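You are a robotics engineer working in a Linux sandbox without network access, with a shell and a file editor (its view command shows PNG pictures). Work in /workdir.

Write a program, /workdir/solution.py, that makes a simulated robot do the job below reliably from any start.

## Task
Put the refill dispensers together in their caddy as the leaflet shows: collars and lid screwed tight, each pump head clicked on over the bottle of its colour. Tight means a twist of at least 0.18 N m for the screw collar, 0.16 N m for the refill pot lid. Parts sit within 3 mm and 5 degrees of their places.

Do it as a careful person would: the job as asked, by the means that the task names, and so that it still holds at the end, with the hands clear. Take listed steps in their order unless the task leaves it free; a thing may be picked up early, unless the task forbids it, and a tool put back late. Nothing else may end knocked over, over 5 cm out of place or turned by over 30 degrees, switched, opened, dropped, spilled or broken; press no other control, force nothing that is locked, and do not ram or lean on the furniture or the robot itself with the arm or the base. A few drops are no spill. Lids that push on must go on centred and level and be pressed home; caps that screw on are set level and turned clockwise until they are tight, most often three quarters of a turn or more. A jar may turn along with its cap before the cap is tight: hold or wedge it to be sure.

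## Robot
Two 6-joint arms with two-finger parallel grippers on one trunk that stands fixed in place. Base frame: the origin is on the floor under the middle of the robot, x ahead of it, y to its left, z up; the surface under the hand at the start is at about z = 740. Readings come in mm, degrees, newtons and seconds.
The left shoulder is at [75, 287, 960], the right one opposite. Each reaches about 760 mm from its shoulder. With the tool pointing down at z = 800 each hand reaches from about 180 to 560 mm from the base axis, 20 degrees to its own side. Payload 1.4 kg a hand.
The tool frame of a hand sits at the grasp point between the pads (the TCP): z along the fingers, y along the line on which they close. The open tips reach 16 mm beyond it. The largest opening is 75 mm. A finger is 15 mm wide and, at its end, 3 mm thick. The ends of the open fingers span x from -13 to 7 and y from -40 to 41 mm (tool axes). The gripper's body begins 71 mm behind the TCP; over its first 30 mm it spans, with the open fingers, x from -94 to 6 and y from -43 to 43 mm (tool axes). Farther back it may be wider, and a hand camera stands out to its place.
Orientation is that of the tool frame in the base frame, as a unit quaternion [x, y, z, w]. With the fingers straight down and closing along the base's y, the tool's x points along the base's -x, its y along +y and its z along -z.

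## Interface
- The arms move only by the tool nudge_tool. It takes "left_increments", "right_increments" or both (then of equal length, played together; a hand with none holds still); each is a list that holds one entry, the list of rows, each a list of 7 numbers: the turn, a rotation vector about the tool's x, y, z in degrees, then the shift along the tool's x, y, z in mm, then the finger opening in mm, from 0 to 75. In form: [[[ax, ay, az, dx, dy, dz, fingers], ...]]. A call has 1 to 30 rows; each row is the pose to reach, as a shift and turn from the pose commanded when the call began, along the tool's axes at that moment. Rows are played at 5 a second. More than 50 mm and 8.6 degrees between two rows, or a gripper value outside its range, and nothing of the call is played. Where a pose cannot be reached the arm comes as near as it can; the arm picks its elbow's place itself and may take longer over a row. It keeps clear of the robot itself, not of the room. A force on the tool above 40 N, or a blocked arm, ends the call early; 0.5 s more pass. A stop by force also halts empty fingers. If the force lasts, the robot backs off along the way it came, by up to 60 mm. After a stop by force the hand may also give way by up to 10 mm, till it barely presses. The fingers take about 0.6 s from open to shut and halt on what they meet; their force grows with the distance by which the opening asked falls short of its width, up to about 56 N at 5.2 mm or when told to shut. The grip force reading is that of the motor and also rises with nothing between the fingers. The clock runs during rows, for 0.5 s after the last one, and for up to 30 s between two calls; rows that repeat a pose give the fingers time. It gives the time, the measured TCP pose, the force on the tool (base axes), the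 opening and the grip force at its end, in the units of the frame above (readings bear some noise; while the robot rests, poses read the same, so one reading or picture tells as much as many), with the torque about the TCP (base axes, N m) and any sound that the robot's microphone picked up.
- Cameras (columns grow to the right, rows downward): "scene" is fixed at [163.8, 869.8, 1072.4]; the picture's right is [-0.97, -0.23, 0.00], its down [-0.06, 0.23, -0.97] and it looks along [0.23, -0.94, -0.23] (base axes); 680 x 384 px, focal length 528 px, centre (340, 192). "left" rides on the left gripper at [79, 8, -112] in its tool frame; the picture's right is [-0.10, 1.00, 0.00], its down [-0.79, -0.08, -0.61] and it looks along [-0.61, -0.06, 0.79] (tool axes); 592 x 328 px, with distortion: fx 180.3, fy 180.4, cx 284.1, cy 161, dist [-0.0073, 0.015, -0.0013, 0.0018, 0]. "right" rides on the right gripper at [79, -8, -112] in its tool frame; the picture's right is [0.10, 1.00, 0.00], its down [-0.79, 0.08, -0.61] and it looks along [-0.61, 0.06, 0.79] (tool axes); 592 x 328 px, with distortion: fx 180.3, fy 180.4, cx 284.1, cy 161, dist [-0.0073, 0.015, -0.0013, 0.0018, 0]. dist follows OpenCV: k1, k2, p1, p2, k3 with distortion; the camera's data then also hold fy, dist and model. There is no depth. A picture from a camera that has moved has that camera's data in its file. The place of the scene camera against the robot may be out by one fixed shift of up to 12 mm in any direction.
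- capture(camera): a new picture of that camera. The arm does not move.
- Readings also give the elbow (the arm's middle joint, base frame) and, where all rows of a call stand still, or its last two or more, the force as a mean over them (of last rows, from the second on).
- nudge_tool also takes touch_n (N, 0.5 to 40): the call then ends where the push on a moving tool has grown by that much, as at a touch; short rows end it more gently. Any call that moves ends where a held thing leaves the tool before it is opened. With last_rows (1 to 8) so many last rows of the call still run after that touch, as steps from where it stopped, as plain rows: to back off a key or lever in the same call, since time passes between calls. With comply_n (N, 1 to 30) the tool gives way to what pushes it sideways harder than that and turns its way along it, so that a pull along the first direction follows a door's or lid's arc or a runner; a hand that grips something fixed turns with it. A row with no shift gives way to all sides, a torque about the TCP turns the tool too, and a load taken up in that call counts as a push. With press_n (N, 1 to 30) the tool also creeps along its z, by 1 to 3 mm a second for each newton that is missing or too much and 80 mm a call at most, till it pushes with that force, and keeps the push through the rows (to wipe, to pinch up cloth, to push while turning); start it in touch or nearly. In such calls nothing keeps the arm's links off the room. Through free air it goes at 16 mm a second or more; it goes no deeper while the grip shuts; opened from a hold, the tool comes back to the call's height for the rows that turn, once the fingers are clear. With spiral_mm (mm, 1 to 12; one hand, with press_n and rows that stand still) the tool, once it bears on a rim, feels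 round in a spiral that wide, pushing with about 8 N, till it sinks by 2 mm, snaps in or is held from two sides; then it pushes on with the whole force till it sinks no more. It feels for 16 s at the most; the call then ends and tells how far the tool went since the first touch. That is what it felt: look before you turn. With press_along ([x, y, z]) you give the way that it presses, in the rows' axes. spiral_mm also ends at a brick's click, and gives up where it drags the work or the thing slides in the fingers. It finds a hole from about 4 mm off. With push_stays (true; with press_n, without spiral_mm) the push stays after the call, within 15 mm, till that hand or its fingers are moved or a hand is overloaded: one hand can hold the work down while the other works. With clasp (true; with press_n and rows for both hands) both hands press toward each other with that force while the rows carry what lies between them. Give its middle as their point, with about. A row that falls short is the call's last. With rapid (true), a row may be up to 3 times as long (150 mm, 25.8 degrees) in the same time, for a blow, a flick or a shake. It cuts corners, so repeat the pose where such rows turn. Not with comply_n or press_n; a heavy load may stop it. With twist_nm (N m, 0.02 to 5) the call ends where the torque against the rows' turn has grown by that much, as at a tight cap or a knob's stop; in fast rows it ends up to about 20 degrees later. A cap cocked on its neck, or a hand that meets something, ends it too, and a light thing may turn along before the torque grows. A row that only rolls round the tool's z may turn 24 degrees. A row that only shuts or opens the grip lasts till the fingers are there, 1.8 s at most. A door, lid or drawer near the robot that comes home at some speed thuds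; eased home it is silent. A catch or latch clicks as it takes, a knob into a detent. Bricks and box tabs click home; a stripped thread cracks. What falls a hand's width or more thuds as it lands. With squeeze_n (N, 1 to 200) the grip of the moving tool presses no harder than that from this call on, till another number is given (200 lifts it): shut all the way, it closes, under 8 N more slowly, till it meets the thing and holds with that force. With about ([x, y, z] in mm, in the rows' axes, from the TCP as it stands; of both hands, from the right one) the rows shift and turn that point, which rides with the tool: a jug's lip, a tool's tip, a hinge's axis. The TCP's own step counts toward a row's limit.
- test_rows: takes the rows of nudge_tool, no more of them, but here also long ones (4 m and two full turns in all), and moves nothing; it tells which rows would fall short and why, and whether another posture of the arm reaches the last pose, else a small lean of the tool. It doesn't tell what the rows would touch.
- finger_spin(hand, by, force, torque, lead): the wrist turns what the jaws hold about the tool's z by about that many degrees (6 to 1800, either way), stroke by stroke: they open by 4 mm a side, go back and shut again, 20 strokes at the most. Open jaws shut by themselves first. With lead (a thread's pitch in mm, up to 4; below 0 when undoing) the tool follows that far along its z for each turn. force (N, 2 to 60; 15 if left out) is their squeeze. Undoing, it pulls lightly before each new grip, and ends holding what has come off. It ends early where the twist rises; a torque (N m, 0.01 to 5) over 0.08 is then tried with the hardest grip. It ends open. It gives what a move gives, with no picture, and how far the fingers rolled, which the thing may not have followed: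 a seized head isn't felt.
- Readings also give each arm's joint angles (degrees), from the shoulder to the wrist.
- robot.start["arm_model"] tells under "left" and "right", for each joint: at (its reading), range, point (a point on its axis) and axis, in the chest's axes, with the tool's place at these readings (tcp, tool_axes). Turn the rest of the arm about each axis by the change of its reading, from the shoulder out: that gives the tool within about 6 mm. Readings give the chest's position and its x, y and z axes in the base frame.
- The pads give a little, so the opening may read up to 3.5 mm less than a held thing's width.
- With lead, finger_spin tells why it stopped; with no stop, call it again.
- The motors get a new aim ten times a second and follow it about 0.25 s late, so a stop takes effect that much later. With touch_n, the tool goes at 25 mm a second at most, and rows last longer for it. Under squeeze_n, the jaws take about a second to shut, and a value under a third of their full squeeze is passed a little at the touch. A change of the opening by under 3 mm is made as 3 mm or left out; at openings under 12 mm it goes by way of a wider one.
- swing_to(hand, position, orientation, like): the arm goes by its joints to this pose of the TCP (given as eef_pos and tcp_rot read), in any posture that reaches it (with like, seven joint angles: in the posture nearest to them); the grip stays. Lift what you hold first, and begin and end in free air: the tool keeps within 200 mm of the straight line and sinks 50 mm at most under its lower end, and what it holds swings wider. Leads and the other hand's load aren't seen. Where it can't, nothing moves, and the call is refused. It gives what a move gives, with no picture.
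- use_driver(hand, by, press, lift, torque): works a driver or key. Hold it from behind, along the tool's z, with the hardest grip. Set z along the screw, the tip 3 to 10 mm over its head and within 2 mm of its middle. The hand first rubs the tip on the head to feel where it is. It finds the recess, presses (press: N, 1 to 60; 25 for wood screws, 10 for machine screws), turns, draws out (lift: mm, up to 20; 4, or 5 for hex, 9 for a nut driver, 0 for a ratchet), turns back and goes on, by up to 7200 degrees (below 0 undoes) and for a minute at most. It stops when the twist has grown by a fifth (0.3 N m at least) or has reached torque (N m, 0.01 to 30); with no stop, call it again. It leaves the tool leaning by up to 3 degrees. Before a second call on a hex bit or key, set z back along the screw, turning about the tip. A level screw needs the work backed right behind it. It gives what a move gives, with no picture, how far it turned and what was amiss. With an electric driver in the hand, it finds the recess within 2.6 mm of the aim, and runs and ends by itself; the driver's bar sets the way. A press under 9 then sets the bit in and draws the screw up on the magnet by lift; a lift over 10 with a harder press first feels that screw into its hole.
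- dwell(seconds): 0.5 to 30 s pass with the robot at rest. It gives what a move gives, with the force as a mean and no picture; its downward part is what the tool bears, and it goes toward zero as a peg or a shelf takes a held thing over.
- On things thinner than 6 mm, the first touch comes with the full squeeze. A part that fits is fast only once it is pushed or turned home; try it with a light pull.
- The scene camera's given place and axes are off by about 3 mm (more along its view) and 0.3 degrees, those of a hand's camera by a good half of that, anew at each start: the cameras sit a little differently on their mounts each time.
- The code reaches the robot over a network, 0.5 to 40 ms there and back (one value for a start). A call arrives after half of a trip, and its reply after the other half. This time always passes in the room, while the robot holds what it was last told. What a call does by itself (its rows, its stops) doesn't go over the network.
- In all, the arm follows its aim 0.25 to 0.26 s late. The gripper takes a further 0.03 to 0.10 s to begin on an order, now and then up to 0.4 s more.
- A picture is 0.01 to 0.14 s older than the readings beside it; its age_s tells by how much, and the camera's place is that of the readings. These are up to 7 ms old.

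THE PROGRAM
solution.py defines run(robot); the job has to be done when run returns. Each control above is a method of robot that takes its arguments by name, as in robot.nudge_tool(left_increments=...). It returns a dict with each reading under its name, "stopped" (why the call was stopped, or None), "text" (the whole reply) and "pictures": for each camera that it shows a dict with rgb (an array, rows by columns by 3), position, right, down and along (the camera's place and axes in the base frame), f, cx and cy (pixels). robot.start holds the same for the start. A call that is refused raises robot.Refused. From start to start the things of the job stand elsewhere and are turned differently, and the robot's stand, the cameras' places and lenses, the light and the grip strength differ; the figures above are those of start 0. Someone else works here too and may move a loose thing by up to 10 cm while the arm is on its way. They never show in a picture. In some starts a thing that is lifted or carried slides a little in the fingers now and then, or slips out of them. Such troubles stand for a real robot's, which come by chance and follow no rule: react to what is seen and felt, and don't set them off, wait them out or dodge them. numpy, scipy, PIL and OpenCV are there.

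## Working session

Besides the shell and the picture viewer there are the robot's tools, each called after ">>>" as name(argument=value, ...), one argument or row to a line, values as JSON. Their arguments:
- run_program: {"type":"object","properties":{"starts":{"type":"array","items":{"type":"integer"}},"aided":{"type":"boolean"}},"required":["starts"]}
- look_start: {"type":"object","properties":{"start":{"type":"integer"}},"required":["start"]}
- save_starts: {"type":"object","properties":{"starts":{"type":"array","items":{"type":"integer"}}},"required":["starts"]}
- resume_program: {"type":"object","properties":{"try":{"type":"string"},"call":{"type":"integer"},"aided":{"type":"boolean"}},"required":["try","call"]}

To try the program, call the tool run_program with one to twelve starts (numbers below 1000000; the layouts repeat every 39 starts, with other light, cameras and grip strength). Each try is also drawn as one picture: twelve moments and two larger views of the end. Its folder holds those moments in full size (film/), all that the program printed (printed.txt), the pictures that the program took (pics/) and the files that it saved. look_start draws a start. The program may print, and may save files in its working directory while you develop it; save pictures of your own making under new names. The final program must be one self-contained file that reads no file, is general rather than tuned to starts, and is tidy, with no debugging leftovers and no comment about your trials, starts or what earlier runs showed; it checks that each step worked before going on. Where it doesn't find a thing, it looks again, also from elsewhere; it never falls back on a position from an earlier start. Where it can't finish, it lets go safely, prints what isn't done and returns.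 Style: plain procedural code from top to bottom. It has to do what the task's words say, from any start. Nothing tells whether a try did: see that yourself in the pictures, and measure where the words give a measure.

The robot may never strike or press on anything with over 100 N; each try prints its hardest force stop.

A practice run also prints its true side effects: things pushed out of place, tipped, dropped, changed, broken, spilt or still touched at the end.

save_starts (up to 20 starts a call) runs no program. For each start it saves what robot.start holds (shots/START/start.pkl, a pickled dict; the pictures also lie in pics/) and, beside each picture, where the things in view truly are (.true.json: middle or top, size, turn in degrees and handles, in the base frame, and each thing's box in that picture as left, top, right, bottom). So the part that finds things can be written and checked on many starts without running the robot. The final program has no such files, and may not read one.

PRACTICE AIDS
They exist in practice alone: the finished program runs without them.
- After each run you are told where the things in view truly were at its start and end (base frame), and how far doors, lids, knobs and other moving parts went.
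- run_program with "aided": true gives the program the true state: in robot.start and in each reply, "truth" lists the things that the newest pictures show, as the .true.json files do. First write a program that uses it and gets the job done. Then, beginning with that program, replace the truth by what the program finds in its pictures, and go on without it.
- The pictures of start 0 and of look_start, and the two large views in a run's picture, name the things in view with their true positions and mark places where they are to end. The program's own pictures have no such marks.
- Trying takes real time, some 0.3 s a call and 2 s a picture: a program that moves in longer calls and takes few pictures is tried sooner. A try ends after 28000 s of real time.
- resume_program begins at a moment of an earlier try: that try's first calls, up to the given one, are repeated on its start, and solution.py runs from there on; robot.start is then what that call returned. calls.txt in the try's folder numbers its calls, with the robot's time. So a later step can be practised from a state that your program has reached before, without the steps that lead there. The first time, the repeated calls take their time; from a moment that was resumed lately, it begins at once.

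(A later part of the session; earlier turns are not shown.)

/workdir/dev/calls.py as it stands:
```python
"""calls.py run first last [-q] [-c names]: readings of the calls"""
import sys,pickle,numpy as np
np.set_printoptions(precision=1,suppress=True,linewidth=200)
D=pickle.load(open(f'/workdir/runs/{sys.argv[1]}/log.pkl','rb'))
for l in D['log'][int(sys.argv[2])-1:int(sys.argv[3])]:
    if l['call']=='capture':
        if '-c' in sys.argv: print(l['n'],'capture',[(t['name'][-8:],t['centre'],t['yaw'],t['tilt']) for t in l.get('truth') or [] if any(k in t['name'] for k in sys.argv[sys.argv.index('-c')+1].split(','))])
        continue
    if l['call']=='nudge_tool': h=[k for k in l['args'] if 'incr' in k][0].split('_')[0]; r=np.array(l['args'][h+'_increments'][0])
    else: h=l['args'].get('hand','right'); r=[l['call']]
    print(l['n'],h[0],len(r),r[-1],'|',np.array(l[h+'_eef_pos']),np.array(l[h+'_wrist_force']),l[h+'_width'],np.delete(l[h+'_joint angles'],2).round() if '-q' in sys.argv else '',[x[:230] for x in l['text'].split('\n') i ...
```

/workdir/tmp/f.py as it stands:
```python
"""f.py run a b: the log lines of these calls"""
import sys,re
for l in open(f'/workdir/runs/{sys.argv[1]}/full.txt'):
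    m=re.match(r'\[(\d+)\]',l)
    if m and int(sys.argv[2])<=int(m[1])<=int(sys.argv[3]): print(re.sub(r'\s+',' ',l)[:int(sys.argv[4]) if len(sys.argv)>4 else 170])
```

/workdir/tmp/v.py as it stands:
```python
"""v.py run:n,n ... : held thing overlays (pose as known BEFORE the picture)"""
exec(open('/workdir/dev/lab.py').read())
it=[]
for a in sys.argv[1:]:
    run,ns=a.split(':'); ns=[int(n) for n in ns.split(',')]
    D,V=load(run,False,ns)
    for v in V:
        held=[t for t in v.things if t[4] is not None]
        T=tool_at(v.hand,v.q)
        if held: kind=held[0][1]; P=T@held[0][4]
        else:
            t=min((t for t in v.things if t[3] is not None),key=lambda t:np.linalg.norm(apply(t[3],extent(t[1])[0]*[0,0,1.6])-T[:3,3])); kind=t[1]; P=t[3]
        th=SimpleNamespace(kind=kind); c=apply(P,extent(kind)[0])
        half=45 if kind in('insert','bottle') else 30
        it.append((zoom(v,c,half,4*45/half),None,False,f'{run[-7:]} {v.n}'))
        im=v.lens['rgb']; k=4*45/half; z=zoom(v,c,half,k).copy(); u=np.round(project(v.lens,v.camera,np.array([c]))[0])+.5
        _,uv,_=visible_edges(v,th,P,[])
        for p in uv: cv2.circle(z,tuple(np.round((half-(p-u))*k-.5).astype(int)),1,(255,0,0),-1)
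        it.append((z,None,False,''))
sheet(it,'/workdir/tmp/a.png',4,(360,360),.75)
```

View /workdir/tmp/a.png

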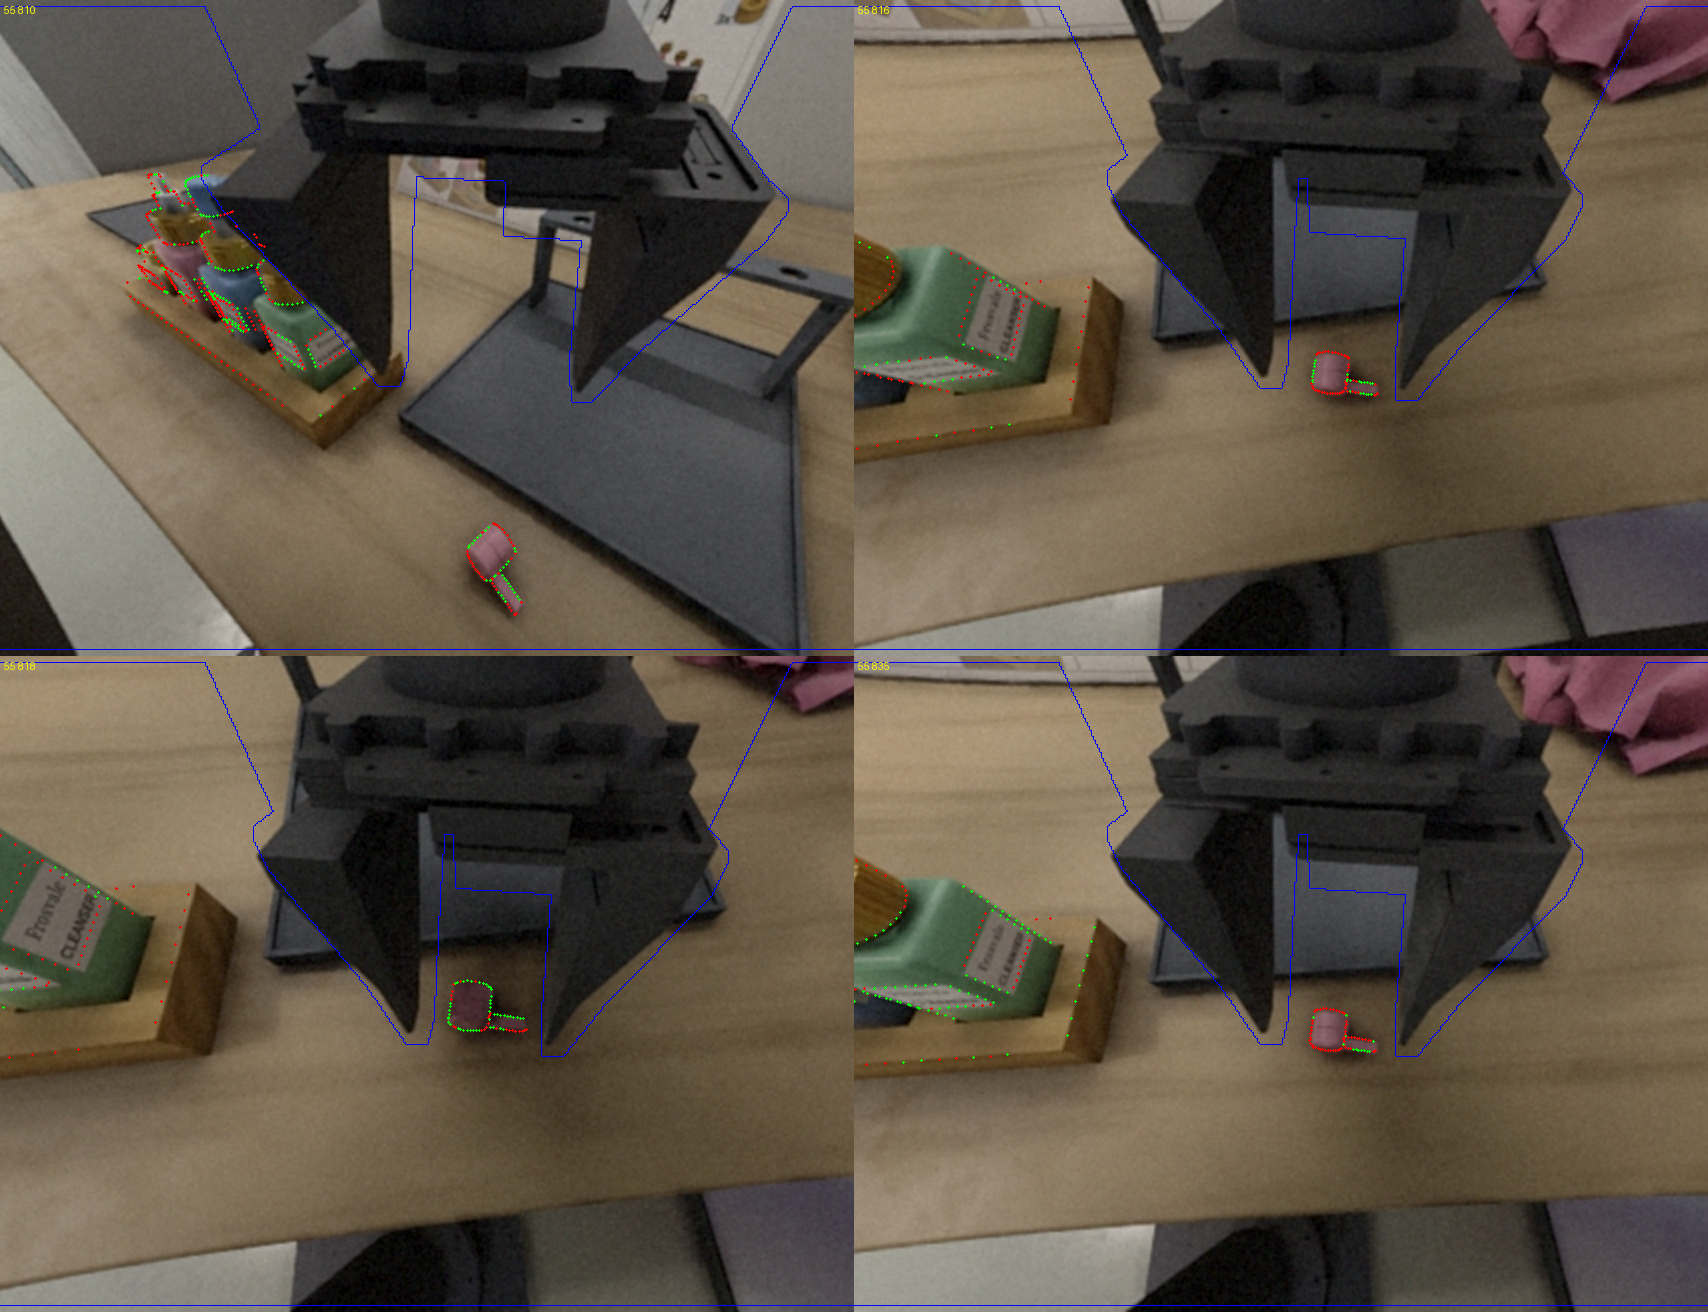

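```bash
cd /workdir; export OMP_NUM_THREADS=1 OPENBLAS_NUM_THREADS=1; python3 tmp/f.py 029_start54 590 1135 230 | grep -v "refit caddy\|refit bottle\|checkpoint\|wiggle\|touch" | grep "STEP\|plan\|head on\|lid on\|find\|shut\|seat" | cut -c1-215 | head -40;  python3 tmp/f.py 029_start54 655 690 130 | head -50
```

```text
[600] seat True [ 0.15 -0.44 0.64 0.13 0.16 -1.19] 
[600] STEP the blue head on its bottle 
[602] find head blue [(0.92, 0.73, [556.0, -354.0], 180), (0.73, 0.73, [557.0, -354.0], 0), (0.74, 0.68, [565.0, -357.0], 90), (0.45, 0.67, [552.0, -346.0], 90)] 
[602] find head blue [(0.92, 0.73, [556.0, -354.0], 180), (0.73, 0.73, [557.0, -354.0], 0), (0.74, 0.68, [565.0, -357.0], 90), (0.45, 0.67, [552.0, -346.0], 90)] 
[606] find head blue [(0.88, 0.73, [556.0, -354.0], 180), (0.77, 0.72, [556.0, -354.0], 0), (0.59, 0.68, [564.0, -358.0], 90), (0.52, 0.68, [551.0, -348.0], 90)] 
[606] plan head blue [ 555.61 -354.14 749. ] 180 144 8 61 [((6.1), 'right', (262, (-180.0), 0), (262, (-180.0), 0), ([ 390., -435., 758.]))] 136.06499437252873 
[619] shut 17.0 [-0.45 1.89 3.84 0.02 0.08 -0.42] 
[629] find head blue [(0.84, 0.78, [391.0, -436.0], 0), (0.85, 0.76, [391.0, -435.0], 180), (0.56, 0.73, [391.0, -426.0], 90), (0.47, 0.69, [397.0, -443.0], 90)] 
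[629] plan head blue [ 391.43 -435.78 749. ] 0 -100 56 61 [((1.6), 'right', (65, (0.0), 0), (65, (0.0), 0), ([313.64, -14.48, 867.32]))] inf 
[637] shut 16.5 [ 0.65 2.16 -0.76 -0.08 -0.09 -0.03] 
[746] the blue head on its bottle: it does not go in 
[758] find head blue [(0.83, 0.57, [404.0, -76.0], 180), (0.74, 0.57, [405.0, -75.0], 0), (0.58, 0.55, [397.0, -70.0], 90), (0.46, 0.59, [407.0, -85.0], 90)] 
[758] find head blue [(0.83, 0.57, [404.0, -76.0], 180), (0.74, 0.57, [405.0, -75.0], 0), (0.58, 0.55, [397.0, -70.0], 90), (0.46, 0.59, [407.0, -85.0], 90)] 
[762] find head blue [(0.94, 0.56, [405.0, -76.0], 180), (0.75, 0.55, [406.0, -76.0], 0), (0.6, 0.56, [414.0, -74.0], 90), (0.42, 0.51, [395.0, -72.0], 90)] 
[762] plan head blue [405.29 -76.02 749. ] 180 176 16 63 [((5.5), 'right', (278, (-180.0), 0), (278, (-180.0), 0), ([405., -75., 758.]))] 135.49306194860674 
[769] shut 16.8 [ 0.98 1.71 3.78 -0.05 0.07 -0.38] 
[779] find head blue [(0.85, 0.58, [405.0, -76.0], 180), (0.75, 0.58, [406.0, -76.0], 0), (0.56, 0.54, [398.0, -71.0], 90), (0.44, 0.58, [412.0, -83.0], 90)] 
[779] find head blue [(0.85, 0.58, [405.0, -76.0], 180), (0.75, 0.58, [406.0, -76.0], 0), (0.56, 0.54, [398.0, -71.0], 90), (0.44, 0.58, [412.0, -83.0], 90)] 
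[783] find head blue [(0.94, 0.55, [406.0, -76.0], 180), (0.74, 0.54, [407.0, -76.0], 0), (0.65, 0.54, [415.0, -72.0], 90), (0.37, 0.51, [409.0, -87.0], 90)] 
[783] plan head blue [406.05 -75.83 749. ] 180 -180 19 63 [((5.5), 'right', (278, (-180.0), 0), (278, (-180.0), 0), ([405., -75., 758.]))] 135.52828123338668 
[792] shut 16.8 [-0.5 1.78 3.83 0.13 -0.01 -0.78] 
[802] find head blue [(0.91, 0.54, [405.0, -76.0], 180), (0.68, 0.55, [406.0, -75.0], 0), (0.65, 0.51, [413.0, -72.0], 90), (0.53, 0.53, [408.0, -85.0], 90)] 
[802] find head blue [(0.91, 0.54, [405.0, -76.0], 180), (0.68, 0.55, [406.0, -75.0], 0), (0.65, 0.51, [413.0, -72.0], 90), (0.53, 0.53, [408.0, -85.0], 90)] 
[806] find head blue [(0.79, 0.56, [406.0, -76.0], 180), (0.75, 0.56, [407.0, -76.0], 0), (0.6, 0.55, [414.0, -72.0], 90), (0.5, 0.52, [409.0, -85.0], 90)] 
[806] plan head blue [405.58 -75.88 749. ] 180 -174 19 63 [((5.6), 'right', (278, (-180.0), 0), (278, (-180.0), 0), ([405., -75., 758.]))] 135.58326370208883 
[814] shut 17.0 [-0.81 1.9 3.33 -0.07 0.17 -0.46] 
[824] find head blue [(0.89, 0.56, [404.0, -76.0], 180), (0.7, 0.57, [405.0, -75.0], 0), (0.55, 0.56, [407.0, -85.0], 90), (0.48, 0.54, [402.0, -67.0], 90)] 
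[824] find head blue [(0.89, 0.56, [404.0, -76.0], 180), (0.7, 0.57, [405.0, -75.0], 0), (0.55, 0.56, [407.0, -85.0], 90), (0.48, 0.54, [402.0, -67.0], 90)] 
[828] find head blue [(0.76, 0.55, [406.0, -76.0], 0), (0.74, 0.56, [405.0, -76.0], 180), (0.56, 0.55, [414.0, -72.0], 90), (0.46, 0.52, [398.0, -73.0], 90)] 
[828] plan head blue [406.19 -75.91 749. ] 0 -17 56 63 [((1.2), 'left', (270, (15.0), 0), (270, (15.0), 0), ([314.93, -13.44, 867.59]))] inf 
[838] shut 16.5 [ -0.56 -0.32 0.13 -5.95 -0.15 -24.09] 
[966] the blue head on its bottle: it does not go in 
[978] find head blue [(0.89, 0.59, [404.0, 135.0], 180), (0.74, 0.54, [405.0, 135.0], 0), (0.47, 0.58, [407.0, 126.0], 90), (0.42, 0.56, [400.0, 146.0], 90)] 
[978] find head blue [(0.89, 0.59, [404.0, 135.0], 180), (0.74, 0.54, [405.0, 135.0], 0), (0.47, 0.58, [407.0, 126.0], 90), (0.42, 0.56, [400.0, 146.0], 90)] 
[982] find head blue [(0.89, 0.55, [404.0, 135.0], 180), (0.76, 0.51, [405.0, 135.0], 0), (0.57, 0.54, [405.0, 145.0], 90), (0.47, 0.52, [405.0, 126.0], 90)] 
[982] plan head blue [403.91 135.23 749. ] 180 -88 25 64 [((27.5), 'left', (193.5, (157.5), 0), (193.5, (142.5), 0), ([412.21, 244.5 , 756.99]))] 112.47389091543423 
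[996] shut 33.5 [-1.63 -0.17 2.77 1.05 -0.14 -0.43] 
[1007] find head blue [(0.89, 0.9, [409.0, 246.0], 90), (0.6, 0.81, [416.0, 242.0], 0), (0.57, 0.79, [420.0, 235.0], 90), (0.48, 0.85, [415.0, 242.0], 180)] 
[1007] find head blue [(0.89, 0.9, [409.0, 246.0], 90), (0.6, 0.81, [416.0, 242.0], 0), (0.57, 0.79, [420.0, 235.0], 90), (0.48, 0.85, [415.0, 242.0], 180)] 
[1011] find head blue [(0.88, 0.9, [409.0, 246.0], 90), (0.68, 0.81, [416.0, 241.0], 0), (0.46, 0.83, [416.0, 243.0], 180), (0.47, 0.78, [421.0, 234.0], 90)] 
[655] press 8 [ -0.08 0.65 122.32 0.28 0.11 0.19] False 
[656] press 13 [ -0.55 0.53 121.82 0.21 0.3 -0.02] False 
[657] press 17 [ -1.38 1.03 121.25 0.22 0.33 0.04] False 
[661] load head 53 0.78 -0.021 [-0. -0.15 -0.04 0.01 0. -0.12] 16.5 
[661] refit caddy 356 0.76 0.001 [ 0.02 -0.64 0.09 0.04 0.08 0.02] 
[661] refit bottle 67 0.91 0.022 [ 0.42 -0.16 0.02 0.01 -0.01 -0.02] 
[664] load head 53 0.75 -0.027 [ 0. 0.07 0.01 -0. -0.01 0.08] 16.5 
[664] refit caddy 352 0.78 0.0 [ 0.2 0.41 0. 0.02 0.07 -0.01] 
[664] refit bottle 66 0.86 0.019 [ 0.53 -0.25 0.02 0.01 -0.01 -0.17] 
[670] hover [ 0.08 -0.98 125.07 -0.08 0.11 0.11] 
[671] touch [ -0.12 -1.29 123.6 -0.09 0.12 0.1 ] 
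[672] wiggle [ -0.02 -1.19 123.48 -0.06 0.1 -0.09] 
[673] press 8 [ -0.78 -1.21 122.65 0.37 0.03 -0.02] False 
[677] load head 53 0.75 -0.026 [-0.07 0. 0.03 0.01 0. -0.06] 16.5 
[677] refit caddy 356 0.76 0.001 [-0.57 0.09 0.05 0.01 0.07 0.04] 
[677] refit bottle 67 0.87 0.021 [ 0.5 -0.22 0.02 0.01 -0.01 0.05] 
[680] load head 53 0.77 -0.032 [ 0.02 0.08 0.01 -0.01 -0.01 0.06] 16.5 
[680] refit caddy 352 0.79 -0.002 [ 0.25 0.3 -0.16 -0.02 0.08 -0.16] 
[680] refit bottle 66 0.94 0.015 [ 0.44 0.14 0.02 0.02 -0.02 -0.09] 
[686] hover [ 0.43 -0.73 126.6 -0.15 0.05 0.05] 
[687] touch [ 0.25 -0.61 124.05 0.26 -0.14 0.04] 
[688] wiggle [ 0.3 -0.37 123.78 0.28 -0.11 -0.08] 
[689] press 8 [ -0.34 -0.38 122.67 0.33 0.05 -0.14] False 
[690] press 13 [ -0.79 -0.26 121.92 0.16 0.34 -0.15] False 
```

```bash
cd /workdir; export OMP_NUM_THREADS=1 OPENBLAS_NUM_THREADS=1; python3 dev/calls.py 029_start54 600 1060 -c head | grep capture | sed 's/(.ump head., \[330[^)]*)//; s/(.ump head., \[37[67][^)]*)//; s/(.ump head., \[39[78].0, -33[^)]*)//' | awk '{k=$0; sub(/^[0-9]+/,"",k); if(k!=p) print; p=k}' | cut -c1-130 | awk 'NR%2==1' | head -32; rm -f tmp/a.png; python3 tmp/v.py 029_start54:602,606,619,629,637,661,758,1007 2>&1 | tail -3
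```

```text
600 capture [('ump head', [329.0, -75.0, 871.0], 89.0, 0), ('ump head', [560.0, -354.0, 749.0], 144.0, 180), ]
621 capture [('ump head', [329.0, -75.0, 871.0], 89.0, 0), ('ump head', [557.0, -352.0, 768.0], 140.0, 179), ]
629 capture [('ump head', [329.0, -75.0, 871.0], 89.0, 0), ('ump head', [393.0, -429.0, 749.0], 87.0, 180), ]
639 capture [('ump head', [329.0, -75.0, 871.0], 89.0, 0), ('ump head', [393.0, -428.0, 769.0], 87.0, 180), ]
644 capture [('ump head', [329.0, -75.0, 871.0], 89.0, 0), ('ump head', [331.0, -12.0, 901.0], -83.0, 180), ]
664 capture [('ump head', [329.0, -75.0, 871.0], 89.0, 0), ('ump head', [329.0, -12.0, 884.0], -83.0, 180), ]
680 capture [('ump head', [329.0, -75.0, 871.0], 89.0, 1), ('ump head', [331.0, -11.0, 884.0], -83.0, 180), ]
696 capture [('ump head', [329.0, -75.0, 871.0], 89.0, 1), , ]
709 capture [('ump head', [329.0, -75.0, 871.0], 89.0, 1), ('ump head', [329.0, -11.0, 884.0], -83.0, 180), ]
720 capture [('ump head', [329.0, -75.0, 871.0], 89.0, 1), , ]
735 capture [, ('ump head', [330.0, -11.0, 885.0], -83.0, 179), ]
756 capture [, ('ump head', [411.0, -81.0, 749.0], 176.0, 180), ]
771 capture [, ('ump head', [409.0, -81.0, 767.0], 178.0, 180), ]
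779 capture [, ('ump head', [413.0, -80.0, 749.0], -179.0, 180), ]
794 capture [, ('ump head', [411.0, -80.0, 769.0], -178.0, 180), ]
802 capture [, ('ump head', [412.0, -81.0, 749.0], -179.0, 180), ]
816 capture [, ('ump head', [411.0, -81.0, 769.0], -179.0, 179), ]
824 capture [, ('ump head', [412.0, -80.0, 749.0], -180.0, 180), ]
840 capture [, ('ump head', [412.0, -80.0, 765.0], 179.0, 179), ]
851 capture [, ('ump head', [327.0, -11.0, 883.0], -102.0, 177), ]
862 capture [, ('ump head', [327.0, -11.0, 884.0], -102.0, 178), ]
882 capture [, ('ump head', [328.0, -12.0, 883.0], -101.0, 177), ]
897 capture [, ('ump head', [328.0, -13.0, 885.0], -102.0, 178), ]
917 capture [, ('ump head', [327.0, -14.0, 884.0], -101.0, 178), ]
937 capture [, ('ump head', [327.0, -12.0, 882.0], -101.0, 178), ]
955 capture [, ('ump head', [327.0, -13.0, 885.0], -101.0, 178), ]
976 capture [, ('ump head', [416.0, 139.0, 749.0], -89.0, 180), ]
998 capture [, ('ump head', [419.0, 138.0, 768.0], -89.0, 179), ]
1007 capture [, ('ump head', [423.0, 252.0, 755.0], 60.0, 90), ]
1043 capture [, ('ump head', [422.0, 252.0, 773.0], 57.0, 91), ]
1051 capture [, ('ump head', [417.0, 249.0, 757.0], 120.0, 0), ]
```

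View /workdir/tmp/a.png

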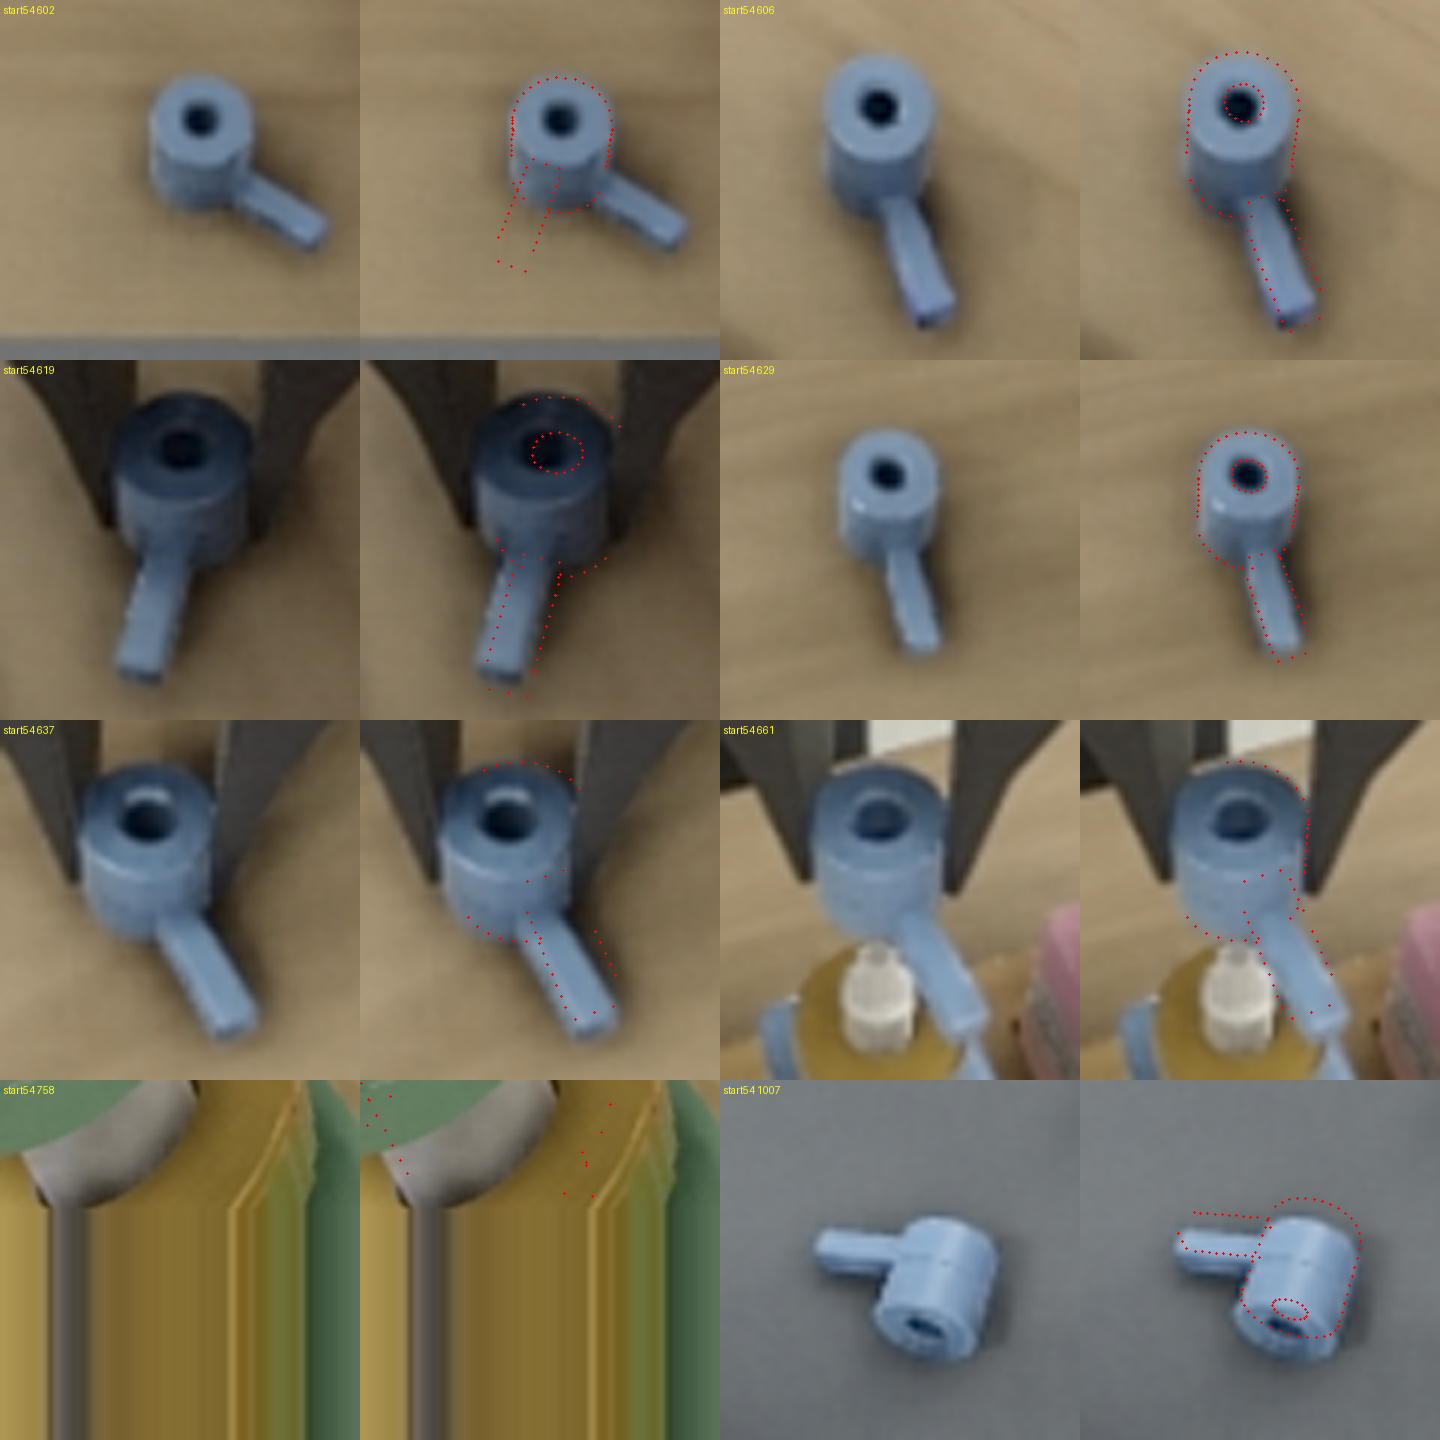

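```bash
cd /workdir; wc -l src/*.py; cat src/10_geometry.py
```

```text
  191 src/10_geometry.py
  169 src/20_shapes.py
  179 src/30_vision.py
   31 src/35_colours.py
  173 src/40_motion.py
  137 src/50_calibration.py
  220 src/55_finding.py
  126 src/60_clear.py
  186 src/62_looking.py
  152 src/65_grips.py
  193 src/70_handling.py
   87 src/75_screwing.py
  246 src/80_job.py
 2090 total
"""Puts the refill dispensers together in their caddy.

Lengths are in mm and angles in degrees; poses are 4 x 4 matrices in the base frame.
"""
import functools
import itertools
from types import SimpleNamespace

import cv2
import numpy as np
from scipy.linalg import block_diag
from scipy.spatial.transform import Rotation

TABLE = 740.0
UP = np.array([0.0, 0.0, 1.0])
SIDE = {"left": 1.0, "right": -1.0}
JOINT_RANGE = np.array([[-148, 173], [-88, 118], [29, 175], [-88, 88], [2, 178], [-118, 118]], float)
TOOL_DOWN = np.diag([-1.0, 1.0, -1.0])
BACKLASH = np.array([0.12, 0.0, 0.0, 0.0, 0.05, 0.0])
FRICTION = np.array([0.14, 0.35, 0.17, 0.22, 0.22, 0.18])  # degrees by which a moving joint trails
STIFFNESS = np.array([1.35, 1.35, 1.35, 0.175, 0.175, 0.175])  # N m a degree
WRIST_TO_TCP = np.array([-44.0, 0.0, -166.3])

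S = SimpleNamespace()  # the robot, its readings and calibration, and what is known of the things


class Mishap(Exception):
    """A step has not gone as planned."""


def note(*words):
    pass


# ---------------------------------------------------------------- geometry and kinematics

def rot_x(a):
    c, s = np.cos(np.radians(a)), np.sin(np.radians(a))
    return np.array([[1, 0, 0], [0, c, -s], [0, s, c]])


def rot_y(a):
    c, s = np.cos(np.radians(a)), np.sin(np.radians(a))
    return np.array([[c, 0, s], [0, 1, 0], [-s, 0, c]])


def rot_z(a):
    c, s = np.cos(np.radians(a)), np.sin(np.radians(a))
    return np.array([[c, -s, 0], [s, c, 0], [0, 0, 1]])


def rot(vector):
    return cv2.Rodrigues(np.radians(np.asarray(vector, float)))[0]


def rot_vector(R):
    return Rotation.from_matrix(R).as_rotvec(degrees=True)


def pose(position, R=np.eye(3)):
    T = np.eye(4)
    T[:3, :3], T[:3, 3] = R, position
    return T


def inverse(T):
    return pose(-T[:3, 3] @ T[:3, :3], T[:3, :3].T)


def apply(T, points):
    return np.asarray(points, float) @ T[:3, :3].T + T[:3, 3]


def moved(T, step):
    """T shifted by step[:3] and turned about its own origin by step[3:], along the outer axes."""
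    return pose(T[:3, 3] + step[:3], rot(step[3:]) @ T[:3, :3])


def difference(A, B):
    """The step that takes B to A."""
    return np.r_[A[:3, 3] - B[:3, 3], rot_vector(A[:3, :3] @ B[:3, :3].T)]


def raised(T, height):
    return pose(T[:3, 3] + UP * height, T[:3, :3])


def turned(T, centre, vector):
    R = rot(vector)
    return pose(centre + R @ (T[:3, 3] - centre), R @ T[:3, :3])


def unit(v):
    return v / np.maximum(np.linalg.norm(v, axis=-1, keepdims=True), 1e-9)


def wrap(angle, period=360.0):
    return (angle + period / 2) % period - period / 2


def bearing(v):
    return np.degrees(np.arctan2(v[1], v[0]))


def heading(angle):
    return rot_z(angle)[:, 0]


def tilt_of(T):
    return np.degrees(np.arccos(np.clip(T[2, 2], -1, 1)))


def tool_axes(yaw, pitch=0.0, roll=0.0):
    """Fingers down with the camera behind them as seen along yaw; pitch swings them forward."""
    return rot_z(yaw) @ rot_y(-pitch) @ rot_x(roll) @ TOOL_DOWN


def shoulder(hand):
    return np.array([60.0, 300.0 * SIDE[hand], 960.0])


def arm_chain(hand, q):
    """The tool's pose, and a point on each joint's axis with the direction of that axis."""
    s = SIDE[hand]
    R1 = rot_z(-s * q[0])
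    R2 = R1 @ rot_y(q[1])
    R3 = R2 @ rot_y(q[2] - 90)
    R4 = R3 @ rot_y(q[3] - 90)
    R5 = R4 @ rot_x(s * (q[4] - 90))
    R6 = R5 @ rot_z(s * q[5])
    points = np.cumsum([shoulder(hand), R1 @ [20, 0, 0], R2 @ [0, 0, 264], R3 @ [245, 0, 60],
                        R4 @ [0, 0, -74], [0, 0, 0]], axis=0)
    axes = np.array([-s * UP, R1[:, 1], R1[:, 1], R1[:, 1], s * R4[:, 0], s * R5[:, 2]])
    return pose(points[5] + R6 @ WRIST_TO_TCP, R6 @ TOOL_DOWN), points, axes


def forward(hand, q):
    return arm_chain(hand, q)[0]


def jacobian(hand, q, point=None):
    """The step of the tool, or of a point that rides with it, for one degree of each joint."""
    T, points, axes = arm_chain(hand, q)
    lever = (T[:3, 3] if point is None else point) - points
    return np.vstack([np.radians(np.cross(axes, lever)).T, axes.T])


def joints_for(hand, T):
    """The joint angles for a tool pose, or None where it is too far away."""
    s = SIDE[hand]
    R6 = T[:3, :3] @ TOOL_DOWN
    wrist = T[:3, 3] - R6 @ WRIST_TO_TCP - shoulder(hand)
    azimuth = bearing(wrist)
    M = rot_z(-azimuth) @ R6
    pitch = np.arctan2(M[0, 2], M[2, 2])
    x = np.hypot(wrist[0], wrist[1]) - 20 + 74 * np.sin(pitch)
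    z = wrist[2] + 74 * np.cos(pitch)
    upper, fore = 264.0, np.hypot(245, 60)
    cosine = (x * x + z * z - upper ** 2 - fore ** 2) / (2 * upper * fore)
    if abs(cosine) > 1:
        return None
    bend = np.arccos(cosine)
    lift = np.arctan2(x, z) - np.arctan2(fore * np.sin(bend), upper + fore * cosine)
    elbow = bend + np.arctan2(60, 245)
    q = np.degrees([0, lift, elbow, pitch - lift - elbow + np.pi,
                    np.pi / 2 - s * np.arcsin(np.clip(M[1, 2], -1, 1)), s * np.arctan2(M[1, 0], M[1, 1])])
    q[0] = -s * azimuth
    return q


def sag(q):
    """How far the wrist gives way under the hand's weight."""
    return np.array([0, 0, 0, np.sin(np.radians(q[1:4].sum())), 0.35 * np.cos(np.radians(q[4])), 0])


def tool_at(hand, q):
    """Where the tool truly is at these joint readings."""
    return S.stand[hand] @ forward(hand, q + sag(q) + S.zero[hand]) @ S.flange[hand]


def joints_at(hand, T):
    """The joint readings at which the tool truly is at this pose, or None."""
    q = joints_for(hand, inverse(S.stand[hand]) @ T @ inverse(S.flange[hand]))
    return None if q is None else q - S.zero[hand] - sag(q - S.zero[hand])


def joint_room(q):
    """How many degrees the joint nearest to its end has left."""
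    return -90.0 if q is None else min((q - JOINT_RANGE[:, 0]).min(), (JOINT_RANGE[:, 1] - q).min())
```

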